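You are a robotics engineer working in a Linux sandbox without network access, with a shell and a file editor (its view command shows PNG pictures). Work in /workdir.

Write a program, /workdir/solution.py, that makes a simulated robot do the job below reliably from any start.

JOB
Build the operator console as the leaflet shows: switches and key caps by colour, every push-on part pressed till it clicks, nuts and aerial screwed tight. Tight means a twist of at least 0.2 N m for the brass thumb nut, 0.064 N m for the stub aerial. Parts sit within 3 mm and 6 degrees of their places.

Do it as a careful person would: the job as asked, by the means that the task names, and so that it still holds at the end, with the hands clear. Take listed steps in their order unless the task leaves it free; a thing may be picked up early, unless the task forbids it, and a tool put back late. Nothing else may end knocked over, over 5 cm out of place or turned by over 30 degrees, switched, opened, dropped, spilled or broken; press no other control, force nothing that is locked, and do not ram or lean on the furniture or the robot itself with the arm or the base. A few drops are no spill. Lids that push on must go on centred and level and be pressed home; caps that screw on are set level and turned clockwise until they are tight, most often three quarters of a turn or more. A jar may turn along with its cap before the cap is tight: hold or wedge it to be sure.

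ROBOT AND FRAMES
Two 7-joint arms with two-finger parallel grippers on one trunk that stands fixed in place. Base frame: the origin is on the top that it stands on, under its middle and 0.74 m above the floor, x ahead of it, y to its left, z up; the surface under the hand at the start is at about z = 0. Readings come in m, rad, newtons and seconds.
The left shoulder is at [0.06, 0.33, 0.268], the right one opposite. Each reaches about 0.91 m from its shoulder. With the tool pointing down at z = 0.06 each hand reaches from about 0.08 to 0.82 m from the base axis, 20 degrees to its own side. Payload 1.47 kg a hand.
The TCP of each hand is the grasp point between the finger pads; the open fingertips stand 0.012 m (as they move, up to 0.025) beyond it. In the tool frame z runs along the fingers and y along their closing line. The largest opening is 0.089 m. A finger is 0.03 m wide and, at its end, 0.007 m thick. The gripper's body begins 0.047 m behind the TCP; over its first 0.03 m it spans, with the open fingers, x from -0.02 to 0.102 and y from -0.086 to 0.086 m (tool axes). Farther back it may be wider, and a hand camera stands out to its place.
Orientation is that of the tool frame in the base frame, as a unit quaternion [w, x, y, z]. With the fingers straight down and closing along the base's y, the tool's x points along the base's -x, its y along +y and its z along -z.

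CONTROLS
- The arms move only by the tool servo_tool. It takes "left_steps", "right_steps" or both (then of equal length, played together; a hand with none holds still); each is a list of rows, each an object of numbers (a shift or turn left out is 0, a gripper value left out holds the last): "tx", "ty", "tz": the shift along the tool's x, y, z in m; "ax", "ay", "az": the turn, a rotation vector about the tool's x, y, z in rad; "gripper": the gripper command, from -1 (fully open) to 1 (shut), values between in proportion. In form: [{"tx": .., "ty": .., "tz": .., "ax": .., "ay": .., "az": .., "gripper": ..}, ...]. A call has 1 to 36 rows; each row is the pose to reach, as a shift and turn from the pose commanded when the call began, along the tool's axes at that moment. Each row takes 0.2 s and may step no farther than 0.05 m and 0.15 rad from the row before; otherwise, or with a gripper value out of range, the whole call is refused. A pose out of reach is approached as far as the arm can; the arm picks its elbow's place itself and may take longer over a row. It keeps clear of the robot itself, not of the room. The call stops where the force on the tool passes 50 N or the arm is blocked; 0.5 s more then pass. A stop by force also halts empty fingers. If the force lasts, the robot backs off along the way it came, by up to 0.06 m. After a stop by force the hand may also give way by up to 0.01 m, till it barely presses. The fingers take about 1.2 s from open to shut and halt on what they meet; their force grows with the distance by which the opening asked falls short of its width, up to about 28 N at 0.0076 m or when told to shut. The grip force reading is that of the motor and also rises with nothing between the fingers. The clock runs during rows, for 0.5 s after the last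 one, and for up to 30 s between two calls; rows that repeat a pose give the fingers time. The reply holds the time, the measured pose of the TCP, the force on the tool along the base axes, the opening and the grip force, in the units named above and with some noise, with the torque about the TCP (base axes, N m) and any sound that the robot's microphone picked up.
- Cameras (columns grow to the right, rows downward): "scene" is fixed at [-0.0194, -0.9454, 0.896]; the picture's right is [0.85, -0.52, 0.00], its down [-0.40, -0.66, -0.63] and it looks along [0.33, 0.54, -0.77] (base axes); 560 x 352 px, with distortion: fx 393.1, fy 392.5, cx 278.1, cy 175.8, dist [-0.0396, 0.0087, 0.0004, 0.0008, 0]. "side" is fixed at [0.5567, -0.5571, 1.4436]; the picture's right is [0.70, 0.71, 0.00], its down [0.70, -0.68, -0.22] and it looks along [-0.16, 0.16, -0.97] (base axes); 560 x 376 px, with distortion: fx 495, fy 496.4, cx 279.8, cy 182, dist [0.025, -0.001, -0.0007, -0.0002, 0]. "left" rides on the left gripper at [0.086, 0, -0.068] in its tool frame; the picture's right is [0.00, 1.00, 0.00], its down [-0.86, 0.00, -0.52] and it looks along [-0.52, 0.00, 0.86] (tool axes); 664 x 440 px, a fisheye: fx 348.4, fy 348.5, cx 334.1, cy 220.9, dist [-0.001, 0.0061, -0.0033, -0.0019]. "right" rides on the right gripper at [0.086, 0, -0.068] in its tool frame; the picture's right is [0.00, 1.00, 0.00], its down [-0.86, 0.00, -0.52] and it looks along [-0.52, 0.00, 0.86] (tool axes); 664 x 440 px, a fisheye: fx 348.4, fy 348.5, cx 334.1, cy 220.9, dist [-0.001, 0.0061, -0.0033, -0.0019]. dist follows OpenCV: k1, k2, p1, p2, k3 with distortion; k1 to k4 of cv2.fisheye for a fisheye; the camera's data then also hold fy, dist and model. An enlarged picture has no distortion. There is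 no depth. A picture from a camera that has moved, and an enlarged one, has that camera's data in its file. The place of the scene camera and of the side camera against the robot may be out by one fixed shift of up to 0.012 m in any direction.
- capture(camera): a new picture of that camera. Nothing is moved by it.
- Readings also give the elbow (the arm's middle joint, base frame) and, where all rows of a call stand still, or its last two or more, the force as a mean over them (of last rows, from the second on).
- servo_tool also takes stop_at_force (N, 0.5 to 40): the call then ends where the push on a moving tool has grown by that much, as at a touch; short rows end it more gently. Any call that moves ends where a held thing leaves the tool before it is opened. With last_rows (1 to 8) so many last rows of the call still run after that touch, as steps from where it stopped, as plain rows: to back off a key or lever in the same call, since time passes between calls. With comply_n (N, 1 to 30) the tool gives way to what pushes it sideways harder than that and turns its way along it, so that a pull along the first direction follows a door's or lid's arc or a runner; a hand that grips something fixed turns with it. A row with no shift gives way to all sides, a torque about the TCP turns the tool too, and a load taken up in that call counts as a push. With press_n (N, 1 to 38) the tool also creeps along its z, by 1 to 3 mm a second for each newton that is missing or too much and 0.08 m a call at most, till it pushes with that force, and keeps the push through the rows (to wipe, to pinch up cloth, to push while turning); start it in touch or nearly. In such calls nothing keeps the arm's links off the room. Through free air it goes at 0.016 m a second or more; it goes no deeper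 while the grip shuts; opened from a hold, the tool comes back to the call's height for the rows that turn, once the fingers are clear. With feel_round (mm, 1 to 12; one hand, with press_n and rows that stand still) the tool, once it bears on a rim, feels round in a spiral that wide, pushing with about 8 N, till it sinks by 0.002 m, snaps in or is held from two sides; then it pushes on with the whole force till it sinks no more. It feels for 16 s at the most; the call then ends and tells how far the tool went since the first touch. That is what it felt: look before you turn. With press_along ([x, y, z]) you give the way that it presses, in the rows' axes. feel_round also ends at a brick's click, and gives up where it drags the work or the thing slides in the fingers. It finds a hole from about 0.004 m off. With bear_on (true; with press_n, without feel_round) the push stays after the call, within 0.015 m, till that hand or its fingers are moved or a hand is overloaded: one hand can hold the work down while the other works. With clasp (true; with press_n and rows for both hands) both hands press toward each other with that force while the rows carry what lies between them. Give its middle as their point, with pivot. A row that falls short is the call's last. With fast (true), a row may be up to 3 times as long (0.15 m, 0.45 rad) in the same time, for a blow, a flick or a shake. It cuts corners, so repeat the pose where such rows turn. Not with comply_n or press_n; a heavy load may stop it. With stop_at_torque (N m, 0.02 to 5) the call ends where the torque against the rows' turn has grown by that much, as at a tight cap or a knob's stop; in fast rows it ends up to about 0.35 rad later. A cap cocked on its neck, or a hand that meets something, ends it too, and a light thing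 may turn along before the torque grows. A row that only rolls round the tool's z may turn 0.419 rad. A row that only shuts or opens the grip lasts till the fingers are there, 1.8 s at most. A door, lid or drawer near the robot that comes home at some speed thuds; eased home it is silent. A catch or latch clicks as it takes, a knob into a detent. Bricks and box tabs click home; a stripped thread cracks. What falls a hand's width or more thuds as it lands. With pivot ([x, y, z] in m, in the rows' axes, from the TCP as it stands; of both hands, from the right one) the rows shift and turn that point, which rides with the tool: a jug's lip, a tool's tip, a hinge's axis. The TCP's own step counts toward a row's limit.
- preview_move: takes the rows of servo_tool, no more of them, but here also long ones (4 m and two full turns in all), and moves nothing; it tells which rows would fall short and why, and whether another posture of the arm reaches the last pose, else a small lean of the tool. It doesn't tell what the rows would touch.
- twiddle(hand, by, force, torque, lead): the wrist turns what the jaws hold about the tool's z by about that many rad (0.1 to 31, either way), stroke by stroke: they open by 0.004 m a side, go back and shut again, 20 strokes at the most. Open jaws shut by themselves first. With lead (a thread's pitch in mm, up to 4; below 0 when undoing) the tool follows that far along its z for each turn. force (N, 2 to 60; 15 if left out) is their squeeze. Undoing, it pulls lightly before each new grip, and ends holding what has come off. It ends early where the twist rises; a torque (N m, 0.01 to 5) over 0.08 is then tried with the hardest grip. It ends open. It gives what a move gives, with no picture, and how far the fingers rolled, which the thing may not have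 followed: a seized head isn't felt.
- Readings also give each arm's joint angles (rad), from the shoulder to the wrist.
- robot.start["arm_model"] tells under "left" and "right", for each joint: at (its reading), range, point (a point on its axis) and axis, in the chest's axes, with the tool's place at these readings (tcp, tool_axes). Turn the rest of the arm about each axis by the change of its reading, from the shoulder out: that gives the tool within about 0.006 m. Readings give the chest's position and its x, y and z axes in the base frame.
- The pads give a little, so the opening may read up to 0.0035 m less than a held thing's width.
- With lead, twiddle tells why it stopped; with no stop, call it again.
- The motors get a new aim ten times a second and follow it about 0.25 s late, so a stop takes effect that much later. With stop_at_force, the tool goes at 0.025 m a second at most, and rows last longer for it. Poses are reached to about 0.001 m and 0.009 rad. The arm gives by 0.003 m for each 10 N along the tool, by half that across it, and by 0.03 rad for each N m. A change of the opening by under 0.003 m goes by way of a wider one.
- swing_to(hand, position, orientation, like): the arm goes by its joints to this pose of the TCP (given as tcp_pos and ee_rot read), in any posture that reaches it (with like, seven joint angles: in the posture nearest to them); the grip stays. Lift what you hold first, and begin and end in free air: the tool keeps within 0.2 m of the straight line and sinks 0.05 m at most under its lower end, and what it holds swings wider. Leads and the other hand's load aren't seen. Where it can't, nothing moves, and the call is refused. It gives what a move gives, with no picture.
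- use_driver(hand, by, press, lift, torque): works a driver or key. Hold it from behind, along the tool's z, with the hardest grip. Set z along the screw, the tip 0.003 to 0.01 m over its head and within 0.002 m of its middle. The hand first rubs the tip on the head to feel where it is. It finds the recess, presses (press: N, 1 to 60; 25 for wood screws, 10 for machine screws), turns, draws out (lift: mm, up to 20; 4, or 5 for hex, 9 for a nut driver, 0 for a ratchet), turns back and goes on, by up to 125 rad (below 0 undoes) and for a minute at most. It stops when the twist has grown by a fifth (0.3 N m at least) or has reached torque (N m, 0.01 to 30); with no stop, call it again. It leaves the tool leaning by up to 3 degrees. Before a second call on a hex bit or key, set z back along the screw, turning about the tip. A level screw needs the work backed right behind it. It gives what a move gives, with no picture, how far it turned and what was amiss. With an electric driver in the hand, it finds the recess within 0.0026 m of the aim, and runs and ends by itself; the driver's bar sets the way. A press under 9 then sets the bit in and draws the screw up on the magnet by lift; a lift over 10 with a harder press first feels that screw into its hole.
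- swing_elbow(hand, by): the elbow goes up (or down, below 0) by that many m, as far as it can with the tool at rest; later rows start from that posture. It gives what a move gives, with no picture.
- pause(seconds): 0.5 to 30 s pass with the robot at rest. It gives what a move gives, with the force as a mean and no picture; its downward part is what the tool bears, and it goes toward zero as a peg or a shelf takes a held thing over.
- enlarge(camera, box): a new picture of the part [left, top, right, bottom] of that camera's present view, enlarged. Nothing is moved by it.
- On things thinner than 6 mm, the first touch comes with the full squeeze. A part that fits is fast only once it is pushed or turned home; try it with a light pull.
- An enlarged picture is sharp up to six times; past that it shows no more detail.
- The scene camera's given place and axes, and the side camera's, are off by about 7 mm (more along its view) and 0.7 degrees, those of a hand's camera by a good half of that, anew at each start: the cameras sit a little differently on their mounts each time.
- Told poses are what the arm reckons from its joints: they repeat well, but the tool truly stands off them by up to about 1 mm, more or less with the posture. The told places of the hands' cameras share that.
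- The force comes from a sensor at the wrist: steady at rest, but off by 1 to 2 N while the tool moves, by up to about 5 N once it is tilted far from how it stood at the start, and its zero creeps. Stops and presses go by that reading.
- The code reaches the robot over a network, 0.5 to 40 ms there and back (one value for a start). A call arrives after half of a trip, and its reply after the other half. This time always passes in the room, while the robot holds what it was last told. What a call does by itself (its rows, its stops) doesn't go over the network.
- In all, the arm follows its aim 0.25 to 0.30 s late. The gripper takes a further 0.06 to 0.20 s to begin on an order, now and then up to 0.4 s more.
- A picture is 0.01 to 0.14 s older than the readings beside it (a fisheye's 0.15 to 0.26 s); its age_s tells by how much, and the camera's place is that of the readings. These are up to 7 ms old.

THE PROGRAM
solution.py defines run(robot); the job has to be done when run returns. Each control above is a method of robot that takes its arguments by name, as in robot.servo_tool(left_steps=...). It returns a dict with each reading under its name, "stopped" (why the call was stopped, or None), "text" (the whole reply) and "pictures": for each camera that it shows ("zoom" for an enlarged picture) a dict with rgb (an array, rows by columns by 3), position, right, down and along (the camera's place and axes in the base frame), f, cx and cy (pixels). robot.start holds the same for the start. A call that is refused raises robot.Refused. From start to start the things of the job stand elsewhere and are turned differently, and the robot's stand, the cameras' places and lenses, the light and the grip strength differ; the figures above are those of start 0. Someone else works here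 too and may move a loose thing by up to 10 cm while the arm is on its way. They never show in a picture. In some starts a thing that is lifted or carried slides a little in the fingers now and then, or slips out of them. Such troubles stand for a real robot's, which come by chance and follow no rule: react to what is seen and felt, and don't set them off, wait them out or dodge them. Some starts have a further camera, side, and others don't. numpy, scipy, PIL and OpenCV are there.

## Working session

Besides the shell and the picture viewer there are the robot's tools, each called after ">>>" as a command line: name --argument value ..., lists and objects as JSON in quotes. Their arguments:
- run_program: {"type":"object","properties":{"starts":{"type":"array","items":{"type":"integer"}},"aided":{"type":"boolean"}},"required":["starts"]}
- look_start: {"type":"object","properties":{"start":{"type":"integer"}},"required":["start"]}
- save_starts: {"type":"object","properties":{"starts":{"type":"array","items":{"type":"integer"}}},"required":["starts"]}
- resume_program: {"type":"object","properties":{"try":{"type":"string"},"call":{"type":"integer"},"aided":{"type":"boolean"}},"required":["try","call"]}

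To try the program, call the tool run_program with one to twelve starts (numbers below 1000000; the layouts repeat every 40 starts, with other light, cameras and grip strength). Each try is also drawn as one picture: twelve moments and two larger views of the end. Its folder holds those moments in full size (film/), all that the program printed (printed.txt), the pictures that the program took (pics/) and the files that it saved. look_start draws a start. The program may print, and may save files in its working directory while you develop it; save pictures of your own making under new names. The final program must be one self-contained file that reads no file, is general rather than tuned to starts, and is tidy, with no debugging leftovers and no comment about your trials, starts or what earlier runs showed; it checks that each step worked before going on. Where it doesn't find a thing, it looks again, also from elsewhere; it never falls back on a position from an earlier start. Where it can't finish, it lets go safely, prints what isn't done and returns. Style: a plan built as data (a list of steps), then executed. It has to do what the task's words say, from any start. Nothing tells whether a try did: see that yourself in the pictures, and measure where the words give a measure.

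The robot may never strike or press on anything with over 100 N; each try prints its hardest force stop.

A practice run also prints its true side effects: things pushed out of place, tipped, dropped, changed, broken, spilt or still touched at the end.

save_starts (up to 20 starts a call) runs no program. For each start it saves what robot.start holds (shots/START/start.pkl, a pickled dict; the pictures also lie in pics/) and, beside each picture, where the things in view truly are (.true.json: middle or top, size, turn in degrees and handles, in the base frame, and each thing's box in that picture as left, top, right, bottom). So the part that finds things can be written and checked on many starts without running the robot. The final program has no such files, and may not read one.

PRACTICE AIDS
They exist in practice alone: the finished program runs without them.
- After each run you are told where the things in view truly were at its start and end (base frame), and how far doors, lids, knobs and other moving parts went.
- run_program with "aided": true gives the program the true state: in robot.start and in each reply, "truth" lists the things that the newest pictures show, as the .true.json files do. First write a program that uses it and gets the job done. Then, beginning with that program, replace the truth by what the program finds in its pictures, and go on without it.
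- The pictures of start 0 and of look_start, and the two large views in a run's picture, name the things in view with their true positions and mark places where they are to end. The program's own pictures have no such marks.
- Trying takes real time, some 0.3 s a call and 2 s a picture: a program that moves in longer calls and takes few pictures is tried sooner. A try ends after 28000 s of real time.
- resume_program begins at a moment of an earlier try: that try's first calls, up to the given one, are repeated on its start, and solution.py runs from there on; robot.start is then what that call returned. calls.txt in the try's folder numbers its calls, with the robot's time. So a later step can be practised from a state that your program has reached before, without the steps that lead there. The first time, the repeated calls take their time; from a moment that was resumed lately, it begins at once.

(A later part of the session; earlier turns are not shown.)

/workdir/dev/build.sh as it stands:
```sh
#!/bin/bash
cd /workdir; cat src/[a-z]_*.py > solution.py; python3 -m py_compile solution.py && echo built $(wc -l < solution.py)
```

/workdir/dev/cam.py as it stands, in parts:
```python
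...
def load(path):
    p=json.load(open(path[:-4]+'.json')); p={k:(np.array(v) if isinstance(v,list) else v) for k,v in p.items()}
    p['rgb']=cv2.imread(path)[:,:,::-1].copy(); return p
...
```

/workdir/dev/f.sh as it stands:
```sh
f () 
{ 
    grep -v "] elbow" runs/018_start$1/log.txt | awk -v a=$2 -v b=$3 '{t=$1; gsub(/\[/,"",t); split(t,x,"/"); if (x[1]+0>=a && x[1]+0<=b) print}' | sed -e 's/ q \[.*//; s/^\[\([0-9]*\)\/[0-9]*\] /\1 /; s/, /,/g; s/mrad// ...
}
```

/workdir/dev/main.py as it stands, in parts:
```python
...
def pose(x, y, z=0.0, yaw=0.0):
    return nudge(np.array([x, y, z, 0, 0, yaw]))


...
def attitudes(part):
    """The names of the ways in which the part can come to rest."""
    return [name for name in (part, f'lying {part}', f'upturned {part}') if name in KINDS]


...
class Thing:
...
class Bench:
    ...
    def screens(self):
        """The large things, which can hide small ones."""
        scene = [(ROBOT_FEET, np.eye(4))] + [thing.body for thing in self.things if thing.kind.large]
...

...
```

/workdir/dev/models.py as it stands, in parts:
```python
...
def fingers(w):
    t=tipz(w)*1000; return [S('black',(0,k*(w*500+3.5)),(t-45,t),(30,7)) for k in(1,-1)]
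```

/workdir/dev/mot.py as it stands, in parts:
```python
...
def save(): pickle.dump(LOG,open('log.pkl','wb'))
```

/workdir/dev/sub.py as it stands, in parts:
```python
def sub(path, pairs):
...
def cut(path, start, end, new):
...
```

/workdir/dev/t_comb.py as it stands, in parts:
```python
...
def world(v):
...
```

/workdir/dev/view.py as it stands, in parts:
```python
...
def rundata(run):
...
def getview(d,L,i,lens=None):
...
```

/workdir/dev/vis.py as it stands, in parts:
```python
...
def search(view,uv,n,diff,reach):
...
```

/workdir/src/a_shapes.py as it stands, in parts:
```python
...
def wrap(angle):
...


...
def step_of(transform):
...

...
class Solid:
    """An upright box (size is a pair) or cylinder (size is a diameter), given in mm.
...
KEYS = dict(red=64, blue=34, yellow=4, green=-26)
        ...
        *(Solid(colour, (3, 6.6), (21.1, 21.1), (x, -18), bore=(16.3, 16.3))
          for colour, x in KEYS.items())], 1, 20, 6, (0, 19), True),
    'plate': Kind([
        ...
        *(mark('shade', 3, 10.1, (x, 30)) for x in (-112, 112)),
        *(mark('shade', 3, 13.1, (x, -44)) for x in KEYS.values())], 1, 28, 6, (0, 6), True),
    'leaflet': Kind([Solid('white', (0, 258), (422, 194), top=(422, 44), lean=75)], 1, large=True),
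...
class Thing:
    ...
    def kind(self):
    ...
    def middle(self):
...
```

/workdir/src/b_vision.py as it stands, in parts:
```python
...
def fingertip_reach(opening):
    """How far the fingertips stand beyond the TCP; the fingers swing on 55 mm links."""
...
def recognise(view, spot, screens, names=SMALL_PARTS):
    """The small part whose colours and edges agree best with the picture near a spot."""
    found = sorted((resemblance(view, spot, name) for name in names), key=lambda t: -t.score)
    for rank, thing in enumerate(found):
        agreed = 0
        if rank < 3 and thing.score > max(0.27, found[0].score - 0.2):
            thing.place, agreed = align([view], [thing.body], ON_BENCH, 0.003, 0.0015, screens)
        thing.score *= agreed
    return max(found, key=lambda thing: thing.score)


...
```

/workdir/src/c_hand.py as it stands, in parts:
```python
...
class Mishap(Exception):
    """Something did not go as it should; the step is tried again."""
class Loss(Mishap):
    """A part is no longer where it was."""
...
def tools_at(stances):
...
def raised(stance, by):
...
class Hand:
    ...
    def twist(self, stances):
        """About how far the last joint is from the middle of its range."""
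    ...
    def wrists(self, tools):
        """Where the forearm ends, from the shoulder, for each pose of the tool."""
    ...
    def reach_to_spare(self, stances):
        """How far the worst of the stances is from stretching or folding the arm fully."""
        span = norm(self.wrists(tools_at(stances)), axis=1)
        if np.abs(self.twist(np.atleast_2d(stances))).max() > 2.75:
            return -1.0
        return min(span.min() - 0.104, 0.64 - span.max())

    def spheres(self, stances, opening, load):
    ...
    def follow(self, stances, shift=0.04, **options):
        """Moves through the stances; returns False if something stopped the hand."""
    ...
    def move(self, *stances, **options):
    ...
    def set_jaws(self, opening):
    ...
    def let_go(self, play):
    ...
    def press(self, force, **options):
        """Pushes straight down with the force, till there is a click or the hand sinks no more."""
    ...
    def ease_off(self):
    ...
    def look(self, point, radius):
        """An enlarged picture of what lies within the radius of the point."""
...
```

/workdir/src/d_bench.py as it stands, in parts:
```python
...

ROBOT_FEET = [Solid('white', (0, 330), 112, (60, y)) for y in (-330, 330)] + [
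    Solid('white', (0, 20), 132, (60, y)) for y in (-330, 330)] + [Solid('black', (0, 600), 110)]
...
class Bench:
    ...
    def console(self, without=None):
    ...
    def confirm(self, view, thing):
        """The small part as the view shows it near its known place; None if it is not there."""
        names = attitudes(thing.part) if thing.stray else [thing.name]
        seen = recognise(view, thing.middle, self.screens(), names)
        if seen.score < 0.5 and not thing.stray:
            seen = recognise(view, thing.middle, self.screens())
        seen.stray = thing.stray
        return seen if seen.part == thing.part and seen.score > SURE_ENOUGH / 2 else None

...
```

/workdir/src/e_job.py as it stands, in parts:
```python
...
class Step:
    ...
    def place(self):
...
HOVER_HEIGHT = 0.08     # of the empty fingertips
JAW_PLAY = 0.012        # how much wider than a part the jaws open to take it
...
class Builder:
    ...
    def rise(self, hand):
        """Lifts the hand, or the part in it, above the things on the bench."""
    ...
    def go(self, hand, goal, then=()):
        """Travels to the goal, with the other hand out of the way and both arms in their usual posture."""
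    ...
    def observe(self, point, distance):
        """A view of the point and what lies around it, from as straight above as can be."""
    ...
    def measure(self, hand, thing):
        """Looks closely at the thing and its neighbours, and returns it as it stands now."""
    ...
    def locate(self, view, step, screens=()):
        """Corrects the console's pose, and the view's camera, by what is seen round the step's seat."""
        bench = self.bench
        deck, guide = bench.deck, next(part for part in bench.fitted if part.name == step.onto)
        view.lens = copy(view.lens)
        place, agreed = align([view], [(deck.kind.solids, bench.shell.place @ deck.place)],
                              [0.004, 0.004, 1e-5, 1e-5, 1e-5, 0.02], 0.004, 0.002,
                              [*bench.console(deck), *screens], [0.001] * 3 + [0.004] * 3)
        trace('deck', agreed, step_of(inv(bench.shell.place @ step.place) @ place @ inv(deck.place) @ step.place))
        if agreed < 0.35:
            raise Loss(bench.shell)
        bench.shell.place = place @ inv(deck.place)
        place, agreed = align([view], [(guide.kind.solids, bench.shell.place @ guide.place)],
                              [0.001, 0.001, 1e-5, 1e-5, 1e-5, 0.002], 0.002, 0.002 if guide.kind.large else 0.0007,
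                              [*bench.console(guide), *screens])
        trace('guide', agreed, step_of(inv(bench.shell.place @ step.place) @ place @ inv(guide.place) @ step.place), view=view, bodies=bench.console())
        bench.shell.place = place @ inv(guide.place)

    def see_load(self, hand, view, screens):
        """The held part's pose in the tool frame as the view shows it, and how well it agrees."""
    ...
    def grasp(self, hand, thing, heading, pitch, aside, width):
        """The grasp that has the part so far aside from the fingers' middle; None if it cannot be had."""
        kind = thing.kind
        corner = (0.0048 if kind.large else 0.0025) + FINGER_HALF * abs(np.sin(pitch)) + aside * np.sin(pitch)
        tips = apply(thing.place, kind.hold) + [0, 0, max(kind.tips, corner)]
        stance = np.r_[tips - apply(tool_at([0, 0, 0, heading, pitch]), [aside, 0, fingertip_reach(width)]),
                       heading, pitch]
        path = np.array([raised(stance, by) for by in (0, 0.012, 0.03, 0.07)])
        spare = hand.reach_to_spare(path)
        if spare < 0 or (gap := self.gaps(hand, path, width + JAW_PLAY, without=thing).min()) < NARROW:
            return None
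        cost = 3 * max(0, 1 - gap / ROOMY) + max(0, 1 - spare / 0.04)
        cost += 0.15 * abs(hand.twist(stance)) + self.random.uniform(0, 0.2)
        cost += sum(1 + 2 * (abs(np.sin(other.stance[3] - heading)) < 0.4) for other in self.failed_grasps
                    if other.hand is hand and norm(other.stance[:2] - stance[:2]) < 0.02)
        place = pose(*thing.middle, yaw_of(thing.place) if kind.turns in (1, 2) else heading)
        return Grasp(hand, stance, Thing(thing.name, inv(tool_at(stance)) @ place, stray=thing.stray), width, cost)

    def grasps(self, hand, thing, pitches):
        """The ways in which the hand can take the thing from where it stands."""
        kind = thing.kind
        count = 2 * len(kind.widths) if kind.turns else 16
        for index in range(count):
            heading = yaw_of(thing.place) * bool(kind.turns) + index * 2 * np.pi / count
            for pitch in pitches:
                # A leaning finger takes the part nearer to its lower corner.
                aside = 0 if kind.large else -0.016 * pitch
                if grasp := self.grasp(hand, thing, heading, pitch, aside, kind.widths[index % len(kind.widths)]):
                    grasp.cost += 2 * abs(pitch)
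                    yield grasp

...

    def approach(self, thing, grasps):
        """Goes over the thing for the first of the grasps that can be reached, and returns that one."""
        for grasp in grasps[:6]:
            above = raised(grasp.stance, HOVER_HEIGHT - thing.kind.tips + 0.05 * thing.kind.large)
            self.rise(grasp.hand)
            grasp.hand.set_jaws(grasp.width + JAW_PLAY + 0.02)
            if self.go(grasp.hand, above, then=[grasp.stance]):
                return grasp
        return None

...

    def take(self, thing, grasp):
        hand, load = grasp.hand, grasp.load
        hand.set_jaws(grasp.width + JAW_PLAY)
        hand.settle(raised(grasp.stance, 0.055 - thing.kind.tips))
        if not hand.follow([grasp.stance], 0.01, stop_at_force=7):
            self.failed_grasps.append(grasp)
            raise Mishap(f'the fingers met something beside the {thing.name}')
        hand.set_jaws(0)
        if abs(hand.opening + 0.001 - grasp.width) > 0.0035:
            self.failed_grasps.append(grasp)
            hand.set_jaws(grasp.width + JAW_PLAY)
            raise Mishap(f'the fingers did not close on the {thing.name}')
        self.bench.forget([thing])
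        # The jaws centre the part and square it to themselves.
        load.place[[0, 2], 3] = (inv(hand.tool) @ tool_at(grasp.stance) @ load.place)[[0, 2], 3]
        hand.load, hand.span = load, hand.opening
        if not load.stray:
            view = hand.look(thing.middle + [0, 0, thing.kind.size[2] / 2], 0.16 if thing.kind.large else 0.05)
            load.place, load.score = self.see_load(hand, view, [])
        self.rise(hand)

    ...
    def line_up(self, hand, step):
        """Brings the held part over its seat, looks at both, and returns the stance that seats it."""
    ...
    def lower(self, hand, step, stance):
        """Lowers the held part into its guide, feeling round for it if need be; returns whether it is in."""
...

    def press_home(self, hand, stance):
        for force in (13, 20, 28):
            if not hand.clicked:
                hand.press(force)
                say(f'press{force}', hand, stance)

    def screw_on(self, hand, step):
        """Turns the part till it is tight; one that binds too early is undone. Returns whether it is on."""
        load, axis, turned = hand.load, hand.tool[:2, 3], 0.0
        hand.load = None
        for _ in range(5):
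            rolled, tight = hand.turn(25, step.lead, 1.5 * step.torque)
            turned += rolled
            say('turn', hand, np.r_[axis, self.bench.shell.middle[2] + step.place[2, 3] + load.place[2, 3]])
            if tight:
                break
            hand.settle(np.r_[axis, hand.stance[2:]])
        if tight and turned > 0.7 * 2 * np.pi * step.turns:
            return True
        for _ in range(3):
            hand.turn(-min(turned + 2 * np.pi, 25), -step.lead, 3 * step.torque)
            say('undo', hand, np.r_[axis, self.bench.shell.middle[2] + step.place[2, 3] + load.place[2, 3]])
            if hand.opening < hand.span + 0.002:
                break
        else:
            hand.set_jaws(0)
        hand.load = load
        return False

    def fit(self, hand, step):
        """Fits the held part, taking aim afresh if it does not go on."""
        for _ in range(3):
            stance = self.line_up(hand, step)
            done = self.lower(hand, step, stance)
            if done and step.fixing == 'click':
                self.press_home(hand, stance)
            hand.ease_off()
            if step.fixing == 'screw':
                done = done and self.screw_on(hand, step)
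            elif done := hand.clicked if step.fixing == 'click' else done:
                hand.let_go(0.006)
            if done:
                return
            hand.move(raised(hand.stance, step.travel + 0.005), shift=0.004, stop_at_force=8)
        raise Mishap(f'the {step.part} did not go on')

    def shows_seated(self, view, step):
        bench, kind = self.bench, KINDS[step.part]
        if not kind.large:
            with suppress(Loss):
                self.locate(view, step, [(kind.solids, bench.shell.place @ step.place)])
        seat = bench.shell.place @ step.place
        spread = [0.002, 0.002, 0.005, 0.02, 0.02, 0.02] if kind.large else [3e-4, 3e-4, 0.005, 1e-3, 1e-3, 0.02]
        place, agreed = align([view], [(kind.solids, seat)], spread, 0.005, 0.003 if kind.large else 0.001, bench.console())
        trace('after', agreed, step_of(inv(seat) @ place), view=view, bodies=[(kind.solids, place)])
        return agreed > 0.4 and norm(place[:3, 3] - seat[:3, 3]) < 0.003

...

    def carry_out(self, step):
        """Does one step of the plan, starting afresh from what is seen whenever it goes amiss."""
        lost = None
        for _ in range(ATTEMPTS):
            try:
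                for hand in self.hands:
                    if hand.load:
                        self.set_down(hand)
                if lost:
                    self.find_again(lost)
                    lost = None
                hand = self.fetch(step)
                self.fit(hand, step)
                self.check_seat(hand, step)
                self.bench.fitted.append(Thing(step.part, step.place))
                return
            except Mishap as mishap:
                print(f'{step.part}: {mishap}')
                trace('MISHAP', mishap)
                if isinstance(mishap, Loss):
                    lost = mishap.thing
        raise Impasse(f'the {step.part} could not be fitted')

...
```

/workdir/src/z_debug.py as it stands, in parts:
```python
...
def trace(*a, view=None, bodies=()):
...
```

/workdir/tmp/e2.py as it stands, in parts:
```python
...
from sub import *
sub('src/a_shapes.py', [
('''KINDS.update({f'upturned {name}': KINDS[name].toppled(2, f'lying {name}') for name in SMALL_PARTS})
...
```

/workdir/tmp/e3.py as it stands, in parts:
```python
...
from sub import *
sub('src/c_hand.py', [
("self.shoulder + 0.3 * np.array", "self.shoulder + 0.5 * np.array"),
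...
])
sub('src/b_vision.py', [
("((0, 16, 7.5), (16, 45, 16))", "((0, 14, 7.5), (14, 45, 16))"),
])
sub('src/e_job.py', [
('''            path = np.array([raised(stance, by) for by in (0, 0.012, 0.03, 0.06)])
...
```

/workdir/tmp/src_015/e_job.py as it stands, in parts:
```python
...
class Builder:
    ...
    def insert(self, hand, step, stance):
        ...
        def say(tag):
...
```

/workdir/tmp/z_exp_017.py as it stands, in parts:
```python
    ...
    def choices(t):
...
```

>>> run_program --starts '[30]'

```text
start 30: the program ran to its end; ended at 30 s after 192 calls; force stops 0; side effects: none; picture: runs/021_start30/film.png
truly, at the start (base frame, m): battery pack middle [0.487, 0.088, 0.01], turned 110.0 degrees; circuit board middle [0.157, -0.515, 0.009], turned -175.0 degrees; face plate middle [0.23, 0.02, 0.009], turned 142.0 degrees; rumble motor middle [0.532, -0.085, 0.011], turned -46.0 degrees; brass thumb nut middle [0.57, 0.018, 0.008], turned 54.0 degrees; rumble motor middle [0.188, -0.288, 0.011], turned -98.0 degrees; brass thumb nut middle [0.612, -0.081, 0.008], turned 136.0 degrees; joystick module middle [0.485, -0.272, 0.018], turned 64.0 degrees; joystick grip middle [0.343, -0.799, 0.019], turned -62.0 degrees; encoder module middle [0.222, -0.758, 0.017], turned 144.0 degrees; speed knob middle [0.492, -0.7, 0.008], turned -131.0 degrees; green key switch middle [0.384, -0.595, 0.016], turned -127.0 degrees; green key cap middle [0.344, -0.546, 0.007], turned -95.0 degrees; yellow key switch middle [0.383, -0.5, 0.016], turned -10.0 degrees; yellow key cap middle [0.4, -0.657, 0.007], turned -163.0 degrees; blue key switch middle [0.282, -0.647, 0.016], turned -85.0 degrees
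truly, at the end (base frame, m): battery pack middle [0.487, 0.088, 0.01], turned 110.0 degrees; circuit board middle [0.157, -0.515, 0.009], turned -175.0 degrees; face plate middle [0.23, 0.02, 0.009], turned 142.0 degrees; rumble motor middle [0.532, -0.085, 0.011], turned -46.0 degrees; brass thumb nut middle [0.57, 0.018, 0.008], turned 54.0 degrees; rumble motor middle [0.188, -0.288, 0.011], turned -98.0 degrees; brass thumb nut middle [0.612, -0.081, 0.008], turned 136.0 degrees; joystick module middle [0.485, -0.272, 0.018], turned 64.0 degrees; joystick grip middle [0.343, -0.799, 0.019], turned -62.0 degrees; encoder module middle [0.222, -0.758, 0.017], turned 144.0 degrees; speed knob middle [0.492, -0.7, 0.008], turned -131.0 degrees; green key switch middle [0.384, -0.595, 0.016], turned -127.0 degrees; green key cap middle [0.344, -0.546, 0.007], turned -95.0 degrees; yellow key switch middle [0.383, -0.5, 0.016], turned -10.0 degrees; yellow key cap middle [0.4, -0.657, 0.007], turned -163.0 degrees; blue key switch middle [0.282, -0.647, 0.016], turned -85.0 degrees
ap [-0.055 -0.   ] spare -0.008 joint 2, 4 at its end (1 is at the shoulder)
left at left ang 0 pitch 0.25 r 0.11 gap [-0.048  0.011] spare -0.002 the arm would meet the robot's body
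left at left ang 0 pitch 0.5 r 0.09 gap [-0.     0.014] spare 0.041 the arm would meet the robot's body
left at left ang 0.7 pitch 0 r 0.175 gap [-0.049 -0.   ] spare -0.004 joint 2, 4 at its end (1 is at the shoulder)
left at left ang 0.7 pitch 0.25 r 0.11 gap [-0.048  0.011] spare -0.002 the arm would meet the robot's body
left at left ang 0.7 pitch 0.5 r 0.09 gap [-0.     0.014] spare 0.041 the arm would meet the robot's body
right at left ang 0 pitch 0 r 0.175 gap [0.03 0.03] spare 0.022 the arm would meet the other arm
right at left ang 0 pitch 0.25 r 0.195 gap [0.03 0.03] spare 0.08 the arm would meet the other arm
right at left ang 0 pitch 0.5 r 0.2 gap [0.03 0.03] spare 0.134 the arm would meet the other arm
right at left ang -0.7 pitch 0 r 0.185 gap [0.03 0.03] spare 0.143 the arm would meet the other arm
right at left ang -0.7 pitch 0.25 r 0.17 gap [0.03 0.03] spare 0.2 the arm would meet the other arm
right at left ang -0.7 pitch 0.5 r 0.165 gap [0.028 0.03 ] spare 0.255 the arm would meet the other arm
right at left ang 0.4 pitch 0 r 0.24 gap [0.03 0.03] spare -0.079 the arm is stretched
right at left ang 0.4 pitch 0.25 r 0.22 gap [0.03 0.03] spare -0.004 the arm would meet the other arm
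right at left ang 0.4 pitch 0.5 r 0.22 gap [0.03 0.03] spare 0.052 the arm would meet the other arm
right at right ang -0.7 pitch 0 r 0.17 gap [-0.055 -0.   ] spare -0.008 joint 2, 4 at its end (1 is at the shoulder)
right at right ang -0.7 pitch 0.25 r 0.11 gap [-0.048  0.011] spare -0.002 the arm would meet the robot's body
right at right ang -0.7 pitch 0.5 r 0.09 gap [-0.     0.014] spare 0.041 the arm would meet the robot's body
right at right ang 0 pitch 0 r 0.17 gap [-0.055 -0.   ] spare -0.008 joint 2, 4 at its end (1 is at the shoulder)
right at right ang 0 pitch 0.25 r 0.11 gap [-0.048  0.011] spare -0.002 the arm would meet the robot's body
right at right ang 0 pitch 0.5 r 0.09 gap [-0.     0.014] spare 0.041 the arm would meet the robot's body
right at right ang 0.7 pitch 0 r 0.17 gap [-0.055 -0.   ] spare -0.008 joint 2, 4 at its end (1 is at the shoulder)
right at right ang 0.7 pitch 0.25 r 0.105 gap [-0.05  0.01] spare -0.007 the arm would meet the robot's body
right at right ang 0.7 pitch 0.5 r 0.09 gap [-0.     0.014] spare 0.041 the arm would meet the robot's body
```

```bash
cd /workdir; head -16 runs/021_start30/printed.txt
```

```text
right [-1.24  0.08  0.04  1.56 -0.    1.49 -0.  ] [ 0.0869 -0.4021  0.556 ]
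left [-1.09  0.08 -0.12  1.56  0.01  1.5  -0.01] [0.09   0.4002 0.556 ]
left at right ang 0 pitch 0 r 0.18 gap [0.03 0.03] spare 0.021 the arm would meet the other arm
left at right ang 0 pitch 0.25 r 0.2 gap [0.03 0.03] spare 0.079 the arm would meet the other arm
left at right ang 0 pitch 0.5 r 0.2 gap [0.03 0.03] spare 0.134 the arm would meet the other arm
left at right ang 0.7 pitch 0 r 0.18 gap [0.03 0.03] spare 0.141 the arm would meet the other arm
left at right ang 0.7 pitch 0.25 r 0.165 gap [0.028 0.03 ] spare 0.198 the arm would meet the other arm
left at right ang 0.7 pitch 0.5 r 0.165 gap [0.028 0.03 ] spare 0.255 the arm would meet the other arm
left at right ang -0.4 pitch 0 r 0.24 gap [0.03 0.03] spare -0.079 the arm is stretched
left at right ang -0.4 pitch 0.25 r 0.24 gap [0.03 0.03] spare -0.016 the arm would meet the other arm
left at right ang -0.4 pitch 0.5 r 0.225 gap [0.03 0.03] spare 0.049 the arm would meet the other arm
left at left ang -0.7 pitch 0 r 0.18 gap [-0.043 -0.   ] spare 0.001 the arm would meet the robot's body
left at left ang -0.7 pitch 0.25 r 0.105 gap [-0.05  0.01] spare -0.007 the arm would meet the robot's body
left at left ang -0.7 pitch 0.5 r 0.09 gap [-0.     0.014] spare 0.041 the arm would meet the robot's body
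left at left ang 0 pitch 0 r 0.17 gap [-0.055 -0.   ] spare -0.008 joint 2, 4 at its end (1 is at the shoulder)
left at left ang 0 pitch 0.25 r 0.11 gap [-0.048  0.011] spare -0.002 the arm would meet the robot's body
```

```bash
cd /workdir; source dev/f.sh; f 24 762 801 130; cd dev; cat t_v.py | head -20; python3 t_v.py 018_start24:73:22 018_start24:74:22 018_start24:75:22 018_start24:76:22
```

```text
765 held 0.16 [0.164,-0.903,1.165] free 0.27 [-0.5,-0.2,-0.4]mm [-70,38,0] v72
767 picked right w 0.0152 [0.4,-0.46,0.1,-2.53,-0.0]
771 held 0.17 [-0.166,0.478,-2.627] free 0.37 [-0.8,0.2,2.3]mm [-63,-229,1] v73
771 deck 0.88 [-0.0,0.1,0.0]mm [0,0,1]
771 guide 0.88 [0.0,-0.0,0.0]mm [0,0,0] v73
771 held 0.18 [-0.326,1.274,-1.064] free 0.36 [-0.9,0.2,2.0]mm [-65,-226,7] v73
775 over 6.30 [-1.1,-0.2] F [0,-1,0]
777 touch -0.40 [0.1,0.4] F [0,-1,0]
779 press -0.80 [0.4,0.7] F [-2,-2,7]
781 press13 -0.80 [1.2,1.0] F [-5,-2,15]
782 press20 -0.90 [1.3,1.1] F [-6,-2,18]
784 press28 -1.60 [1.9,1.6] F [-8,-6,29]
793 held 0.17 [-0.358,0.253,-1.531] free 0.29 [-1.3,-0.4,2.2]mm [-120,-217,22] v74
793 deck 0.88 [-1.0,0.0,-0.0]mm [0,0,-4]
793 guide 0.88 [-0.0,0.0,0.0]mm [0,0,0] v74
793 held 0.17 [-0.142,0.338,-4.101] free 0.36 [-1.8,-0.4,3.1]mm [-115,-227,8] v74
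797 over 6.90 [-0.1,-0.3] F [0,-1,0]
799 touch -0.70 [0.2,0.2] F [0,-1,0]
801 press -1.10 [0.7,0.7] F [-2,-1,8]
from view import *
# t_v.py run:id[:half] ...   crops around the looked-at point
ims=[]
for a in sys.argv[1:]:
    r,i,*h=a.split(':'); d,L=rundata(r); v=getview(d,L,int(i)); im=Image.fromarray(v.rgb)
    if h:
        c=v.pixels(v.rec['point']+[0,0,0.01]); s=float(h[0])*MM*v.focal/norm(v.eye-v.rec['point']); im=im.crop((c[0]-s,c[1]-s,c[0]+s,c[1]+s))
    n=len(sys.argv)-1; size=760 if n<=4 else 520 if n<=9 else 390
    im=im.resize((size,size),Image.LANCZOS); ImageDraw.Draw(im).text((4,4),a+' '+v.rec['tag'],fill='yellow'); ims.append(im)
sheet(ims,cols=2 if n<=4 else 3 if n<=9 else 4)
```

```bash
cd /workdir/dev; python3 view.py 018_start24 71 72 73 75
```

```text
(no output)
```

View /workdir/tmp/view.png

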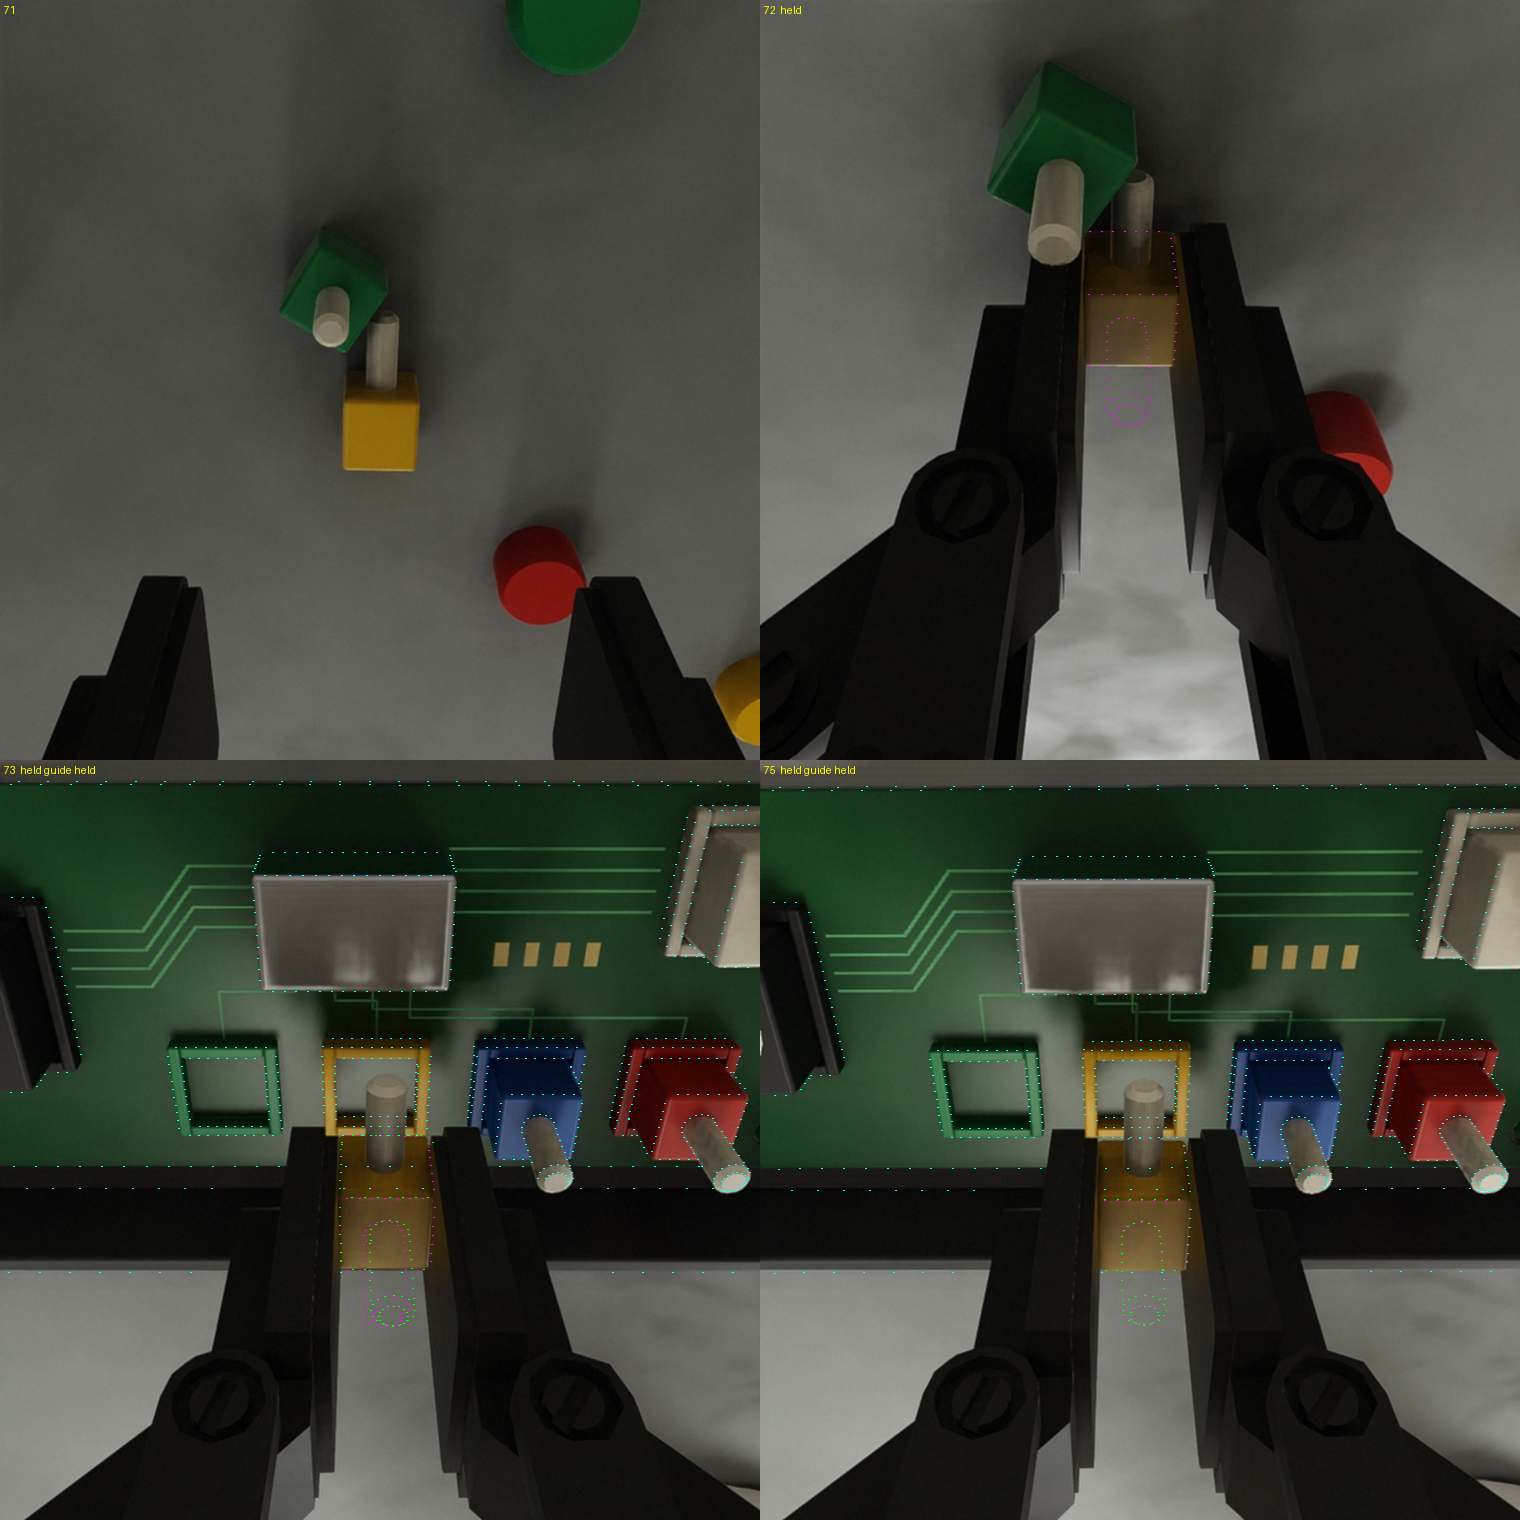

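```bash
cd /workdir; rm src/z_exp.py; dev/build.sh; cd dev; cat load.py; cat > t_att.py <<'EOF'
from view import *
import re,collections
from t_comb import world
rows=[]
for r in sys.argv[2:]:
    d,L=rundata(r)
    for l in open(d+'/log.txt'):
        m=re.search(r'\] measured (.*?)\((\S+?),(\S+?),.*;(\S+)\) moved.* v(\d+)',l)
        if not m or m[1] in('board','plate'): continue
        v=getview(d,L,int(m[5])); b=world(v); t=Thing(m[1],pose(float(m[2]),float(m[3])))
        s=[recognise(v,t.middle,b.screens(),[n]).score for n in attitudes(t.part)]
        rows.append((t.name,r,int(m[5]),s))
pickle.dump(rows,open(sys.argv[1],'wb'))
EOF
time (OMP_NUM_THREADS=1 timeout 550 python3 t_att.py ../tmp/a.pkl 018_start{19,20,21,22,23,28} & OMP_NUM_THREADS=1 timeout 550 python3 t_att.py ../tmp/b.pkl 018_start{24,25,29,31} 017_start{0,3,12}; wait); cat > t_att2.py <<'EOF'
import pickle,collections,numpy as np
np.set_printoptions(precision=2,suppress=True,linewidth=200)
rows=pickle.load(open('../tmp/a.pkl','rb'))+pickle.load(open('../tmp/b.pkl','rb'))
S=collections.defaultdict(list)
for n,r,i,s in rows:
    if n.split()[0] in('lying','upturned') or max(s[1:])>s[0]-.02: print(n,r,i,np.array(s))
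    if n.split()[0] not in('lying','upturned'): S[n.split()[-1]].append(s)
for k,v in S.items():
    v=np.array(v); print(k,len(v),'up',np.percentile(v[:,0],[0,50]),'others-up max',(v[:,1:]-v[:,:1]).max(0),'median',np.median(v[:,1:]-v[:,:1],0))
EOF
python3 t_att2.py
```

```text
built 1786
import sys,pickle,glob,types,os
sys.path.insert(0,'/workdir/dev')
import numpy as np, faulthandler; faulthandler.enable()
np.set_printoptions(precision=4,suppress=True,linewidth=160)
src=''.join(open(f).read() for f in sorted(glob.glob('/workdir/src/[a-y]_*.py')))
open('/workdir/dev/main.py','w').write(src)
from main import *
import main
from truth import truth
def oldviews(run):
    L=pickle.load(open(f'/workdir/runs/{run}/log.pkl','rb')); lens={'left':Lens(),'right':Lens()}; V=[]
    for p in L:
        T=np.eye(4); T[:3,:3]=Rotation.from_matrix(np.c_[p['right'],p['down'],p['along']]@Lens.NOMINAL[:3,:3].T).as_matrix(); T[:3,3]=p['tcp']
        v=View(p,T,p['w'],lens[p['hand']]); v.rgb=p['rgb']; v.tag=p['tag']; V.append(v)
    for l in lens.values():
        vs=[v for v in V if v.lens is l][:2]
        if vs: l.grey=np.percentile(np.vstack([v.image[:500:4,::4].reshape(-1,3) for v in vs]),45,0)
    return V
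TN={'battery pack':'battery','circuit board':'board','face plate':'plate','rumble motor':'motor','brass thumb nut':'nut','joystick module':'joystick','joystick grip':'grip','encoder module':'encoder','speed knob':'knob'}
def tr(s): return [(TN.get(t['name'],t['name'].replace(' key','')),np.array(t['centre']),np.radians(t['yaw'])) for t in truth(s)]
RUNS=[os.path.basename(r) for r in sorted(glob.glob('/workdir/runs/01[01]_start*'))]
lying blue switch 018_start28 62 [0.14 0.09]
lying blue switch 018_start28 64 [0.11 0.17]
lying blue switch 018_start28 66 [0.12 0.16]
lying blue switch 018_start28 72 [0.12 0.18]
lying blue switch 018_start28 85 [0.1  0.17]
lying blue switch 018_start28 86 [0.14 0.17]
lying blue switch 018_start24 66 [0.29 0.81]
yellow switch 018_start24 71 [0.31 0.47]
lying yellow switch 018_start24 78 [0.23 0.59]
upturned yellow cap 018_start24 115 [0.56 0.3  0.8 ]
lying yellow cap 018_start24 116 [0.48 0.62 0.54]
lying red cap 017_start0 23 [0.62 0.96 0.7 ]
lying blue switch 017_start3 24 [0.26 0.75]
lying yellow cap 017_start12 23 [0.55 0.89 0.67]
lying yellow cap 017_start12 24 [0.13 0.8  0.17]
lying green switch 017_start12 28 [0.27 0.86]
motor 24 up [0.34 0.46] others-up max [-0.14 -0.04] median [-0.28 -0.3 ]
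battery 11 up [0.71 0.74] others-up max [-0.58 -0.71] median [-0.63 -0.74]
encoder 10 up [0.37 0.51] others-up max [-0.12] median [-0.24]
joystick 12 up [0.64 0.7 ] others-up max [-0.33] median [-0.53]
switch 49 up [0.31 0.79] others-up max [0.15] median [-0.32]
nut 19 up [0.43 0.73] others-up max [-0.32 -0.29] median [-0.5  -0.32]
cap 39 up [0.57 0.83] others-up max [-0.29 -0.07] median [-0.46 -0.11]
knob 10 up [0.69 0.74] others-up max [-0.48 -0.07] median [-0.55 -0.11]
grip 10 up [0.75 0.83] others-up max [-0.42 -0.45] median [-0.5  -0.52]
aerial 11 up [0.8  0.84] others-up max [-0.51] median [-0.65]
real	0m20.461s
user	0m34.047s
sys	0m0.165s
```

```bash
cd /workdir; cat > tmp/e4.py <<'EOF'
import sys; sys.path.insert(0, '/workdir/dev')
from sub import *
sub('src/a_shapes.py', [
("for colour, x in KEYS.items())], 1, 20, 6, (0, 19), True),", "for colour, x in KEYS.items())], 1, (20, 32), 6, (0, 19), True),"),
("for x in KEYS.values())], 1, 28, 6, (0, 6), True),", "for x in KEYS.values())], 1, (28, 57), 6, (0, 6), True),"),
])
sub('src/b_vision.py', [
('''        thing.score *= agreed
    return max(found, key=lambda thing: thing.score)
''', '''        thing.score *= agreed * (0.9 if thing.kind.tipped else 1)
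    return max(found, key=lambda thing: thing.score)
'''),
])
sub('src/c_hand.py', [
('''        """How far the worst of the stances is from stretching or folding the arm fully."""
        span = norm(self.wrists(tools_at(stances)), axis=1)
        if np.abs(self.twist(np.atleast_2d(stances))).max() > 2.75:
            return -1.0
        return min(span.min() - 0.104, 0.64 - span.max())
''', '''        """How far the worst of the stances is from stretching or folding the arm, or meeting the other."""
        stances = np.atleast_2d(stances)
        if np.abs(self.twist(stances)).max() > 2.75:
            return -1.0
        span = norm(self.wrists(tools_at(stances)), axis=1)
        apart = norm(stances[:, :2] - self.shoulder * [1, -1], axis=1)
        return min(span.min() - 0.104, 0.64 - span.max(), apart.min() - 0.18)
'''),
])
sub('src/d_bench.py', [
("Solid('white', (0, 330), 112, (60, y))", "Solid('white', (0, 210), 112, (60, y))"),
('''        names = attitudes(thing.part) if thing.stray else [thing.name]
        seen = recognise(view, thing.middle, self.screens(), names)
        if seen.score < 0.5 and not thing.stray:
            seen = recognise(view, thing.middle, self.screens())
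''', '''        seen = recognise(view, thing.middle, self.screens(), attitudes(thing.part))
        if seen.score < 0.5 and not thing.stray:
            seen = max(seen, recognise(view, thing.middle, self.screens()), key=lambda seen: seen.score)
'''),
])
sub('src/e_job.py', [
('''        cost += sum(1 + 2 * (abs(np.sin(other.stance[3] - heading)) < 0.4) for other in self.failed_grasps
                    if other.hand is hand and norm(other.stance[:2] - stance[:2]) < 0.02)
''', '''        for failed in self.failed_grasps:
            if failed.hand is hand and norm(failed.stance[:2] - stance[:2]) < 0.03:
                cost += 1 + 1.5 * (abs(np.sin(failed.stance[3] - heading)) < 0.4) + 0.7 * (failed.stance[4] == pitch)
'''),
('''                    grasp.cost += 2 * abs(pitch)
''', '''                    grasp.cost += 2 * abs(pitch) + 0.6 * (kind.large and index % 2)
'''),
('''        trace('guide', agreed, step_of(inv(bench.shell.place @ step.place) @ place @ inv(guide.place) @ step.place), view=view, bodies=bench.console())
        bench.shell.place = place @ inv(guide.place)
''', '''        trace('guide', agreed, step_of(inv(bench.shell.place @ step.place) @ place @ inv(guide.place) @ step.place), view=view, bodies=bench.console())
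        if agreed > 0.45:
            bench.shell.place = place @ inv(guide.place)
'''),
])
cut('src/e_job.py', '    def approach(self, thing, grasps):', '    def take(self, thing, grasp):', '''    def approach(self, thing, grasp):
        """Goes over the thing, if the grasp can be reached from there."""
        hand = grasp.hand
        self.rise(hand)
        hand.set_jaws(grasp.width + JAW_PLAY + 0.02)
        above = raised(grasp.stance, HOVER_HEIGHT - thing.kind.tips + 0.05 * thing.kind.large)
        return self.go(hand, above, then=[grasp.stance])

    def pick(self, thing, choices):
        """Takes the thing by the best of the grasps that choices gives for it; returns the hand."""
        for _ in range(6):
            planned = next(iter(choices(thing)), None)
            if planned is None:
                break
            if not self.approach(thing, planned):
                self.failed_grasps.append(planned)
                continue
            thing = self.measure(planned.hand, thing)
            for grasp in choices(thing):
                alike = grasp.hand is planned.hand and norm(wrap(grasp.stance[3:] - planned.stance[3:])) < 0.2
                if alike and grasp.cost < planned.cost + 1:
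                    self.take(thing, grasp)
                    return grasp.hand
        return None

''')
cut('src/e_job.py', '    def press_home(self, hand, stance):', '    def screw_on(self, hand, step):', '''    def press_home(self, hand, step, stance):
        """Presses the entered part till it clicks: in the grip, or else on its top with the shut fingers."""
        for force in (13, 20):
            if not hand.clicked:
                hand.press(force)
                say(f'press{force}', hand, stance)
        hand.ease_off()
        hand.let_go(0.006)
        if hand.clicked:
            return
        part = Thing(step.part, self.bench.shell.place @ step.place)
        top = np.r_[hand.stance[:2], part.middle[2] + part.kind.size[2] + fingertip_reach(0), hand.stance[3:]]
        hand.move(raised(top, 0.008), shift=0.01)
        hand.set_jaws(0.003)
        if not hand.follow([raised(top, -0.003)], 0.002, stop_at_force=3):
            for force in (8, 16, 28):
                if not hand.clicked:
                    hand.press(force)
                    say(f'top{force}', hand, top)
            hand.ease_off()
        say('top', hand, top)
        if not hand.clicked:
            raise Loss(part)

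''')
cut('src/e_job.py', '    def fit(self, hand, step):', '    def shows_seated(self, view, step):', '''    def fit(self, hand, step):
        """Fits the held part, taking aim afresh if it does not go on."""
        for _ in range(3):
            stance = self.line_up(hand, step)
            entered = self.lower(hand, step, stance)
            if entered and step.fixing == 'click':
                return self.press_home(hand, step, stance)
            hand.ease_off()
            if entered and step.fixing == 'lay':
                return hand.let_go(0.006)
            if entered and self.screw_on(hand, step):
                return None
            hand.move(raised(hand.stance, step.travel + 0.005), shift=0.004, stop_at_force=8)
        raise Mishap(f'the {step.part} did not go on')

''')
cut('src/e_job.py', '''        return agreed > 0.4 and norm(place[:3, 3] - seat[:3, 3]) < 0.003''', '    def carry_out(self, step):', '''        return agreed > 0.4 and norm((place[:3, 3] - seat[:3, 3]) / [0.003, 0.003, 0.004]) < 1

    def check_seat(self, hand, step):
        """Backs away from the fitted part and sees, from elsewhere too if need be, that it has stayed."""
        part = Thing(step.part, self.bench.shell.place @ step.place)
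        hand.follow([raised(hand.stance, 0.035)], 0.01)
        if self.shows_seated(hand.look(part.middle + [0, 0, 0.01], 0.16 if part.kind.large else 0.065), step):
            return
        for aside in ((-0.08, 0), (0, 0.08), (0, -0.08)):
            view = self.observe(part.middle[:2] + aside, 0.28)
            if view and self.shows_seated(view, step):
                return
        raise Loss(part)

''')
EOF
python3 tmp/e4.py; dev/build.sh; cd dev; (OMP_NUM_THREADS=1 timeout 560 python3 mock.py 018_start27 > ../tmp/a.txt 2>&1 &  OMP_NUM_THREADS=1 timeout 560 python3 mock.py 018_start30 > ../tmp/b.txt 2>&1; wait); grep -v seated ../tmp/a.txt; grep -v seated ../tmp/b.txt
```

```text
built 1808
MOCK: released aerial [ 0.48  -0.214  0.   ] 1.0 
The console is built.
sim time 1178.100000000024 done 20
MOCK: released motor [ 0.2099 -0.1348  0.    ] 1.0 
The console is built.
sim time 1160.1000000000215 done 20
```

```bash
cd /workdir/dev; (OMP_NUM_THREADS=1 timeout 500 python3 t_comb.py 017_start13 > ../tmp/a.txt 2>&1 & OMP_NUM_THREADS=1 timeout 500 python3 t_comb.py 017_start15 016_start7 > ../tmp/b.txt 2>&1; wait); cut -c1-200 ../tmp/a.txt ../tmp/b.txt; python3 -c "
from PIL import Image
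a=Image.open('../tmp/comb2.png');b=Image.open('../tmp/comb3.png')
S=Image.new('RGB',(1560,a.size[1]+b.size[1])); S.paste(a,(0,0)); S.paste(b,(0,a.size[1])); S.save('../tmp/a.png')"
```

```text
017_start13 37 OK  encoder(0.310,-0.139,z13,0;0.61) encoder(0.310,-0.139,z13,0;0.61) lying encoder(0.309,-0.146,z13,91;0.25) lying encoder(0.298,-0.139,z13,1;0.23) 11.0s
017_start13 41 OK  joystick(0.299,-0.305,z13,71;0.29) joystick(0.299,-0.305,z13,71;0.29) lying joystick(0.428,-0.133,z-0,176;0.07) lying joystick(0.254,-0.266,z0,13;0.05) 12.9s
017_start13 45 BAD green switch(0.330,-0.185,z13,2;0.11) lying green switch(0.348,-0.155,z13,-180;0.04) lying green switch(0.348,-0.155,z13,-180;0.04) lying green switch(0.262,-0.353,z-0,89;-0.01) 9.6
017_start13 49 OK  red switch(0.291,-0.243,z13,77;0.53) lying red switch(0.284,-0.241,z13,-19;0.20) lying red switch(0.287,-0.250,z13,64;0.15) lying red switch(0.297,-0.247,z13,152;0.13) 10.1s
017_start13 53 OK  lying yellow switch(0.291,-0.201,z13,90;0.59) lying yellow switch(0.291,-0.201,z13,90;0.59) lying yellow switch(0.291,-0.201,z13,90;0.59) lying yellow switch(0.291,-0.201,z13,90;0.5
017_start13 57 OK  blue switch(0.345,-0.309,z13,67;0.70) lying blue switch(0.342,-0.315,z9,69;0.46) lying blue switch(0.342,-0.315,z9,69;0.46) lying blue switch(0.342,-0.316,z9,70;0.46) 13.3s
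017_start13 61 OK  green cap(0.355,-0.242,z9,0;0.55) green cap(0.355,-0.242,z9,0;0.55) upturned green cap(0.352,-0.242,z9,-0;0.45) upturned green cap(0.352,-0.242,z9,0;0.45) 10.2s
017_start15 27 OK  nut(0.306,-0.234,z34,-0;0.80) nut(0.306,-0.234,z34,-0;0.80) nut(0.306,-0.234,z34,-0;0.80) nut(0.306,-0.234,z34,-0;0.80) 10.3s
017_start15 31 OK  upturned yellow cap(0.299,-0.389,z34,-0;0.80) upturned yellow cap(0.299,-0.389,z34,-0;0.80) yellow cap(0.300,-0.389,z34,-0;0.57) yellow cap(0.300,-0.389,z34,-0;0.57) 8.3s
017_start15 35 BAD lying knob(0.336,-0.330,z48,-161;0.62) lying knob(0.336,-0.330,z48,-161;0.62) lying knob(0.336,-0.330,z48,-161;0.62) upturned knob(0.337,-0.330,z48,-0;0.20) 8.6s
017_start15 39 OK  upturned grip(0.289,-0.345,z34,0;0.87) upturned grip(0.289,-0.345,z34,-0;0.87) upturned grip(0.289,-0.345,z34,-0;0.87) upturned grip(0.289,-0.345,z34,-0;0.87) 11.2s
017_start15 43 OK  aerial(0.284,-0.280,z34,0;0.74) aerial(0.284,-0.280,z34,0;0.74) lying aerial(0.131,-0.339,z-0,68;0.17) lying aerial(0.133,-0.326,z-0,87;0.17) 17.4s
017_start15 47 OK  upturned blue cap(0.354,-0.405,z34,0;0.81) upturned blue cap(0.354,-0.405,z34,-0;0.81) blue cap(0.355,-0.405,z34,0;0.78) blue cap(0.355,-0.405,z34,-0;0.78) 9.2s
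017_start15 51 OK  nut(0.346,-0.381,z34,0;0.75) nut(0.346,-0.381,z34,0;0.75) upturned nut(0.346,-0.381,z34,-0;0.67) upturned nut(0.346,-0.381,z34,-0;0.67) 10.3s
016_start7 30 OK  lying motor(0.411,0.233,z0,-8;0.36) lying motor(0.411,0.233,z0,-8;0.36) upturned motor(0.412,0.233,z-0,0;0.26) upturned motor(0.409,0.233,z0,-0;0.23) 9.3s
016_start7 31 OK  lying motor(0.416,0.234,z0,171;0.33) upturned motor(0.414,0.233,z0,-0;0.18) upturned motor(0.434,0.031,z22,-0;0.16) upturned motor(0.434,0.031,z22,-0;0.16) 9.3s
016_start7 40 OK  lying motor(0.411,0.237,z0,0;0.52) lying motor(0.411,0.237,z0,0;0.52) upturned motor(0.413,0.236,z0,-0;0.40) upturned motor(0.413,0.236,z0,-0;0.40) 10.9s
```

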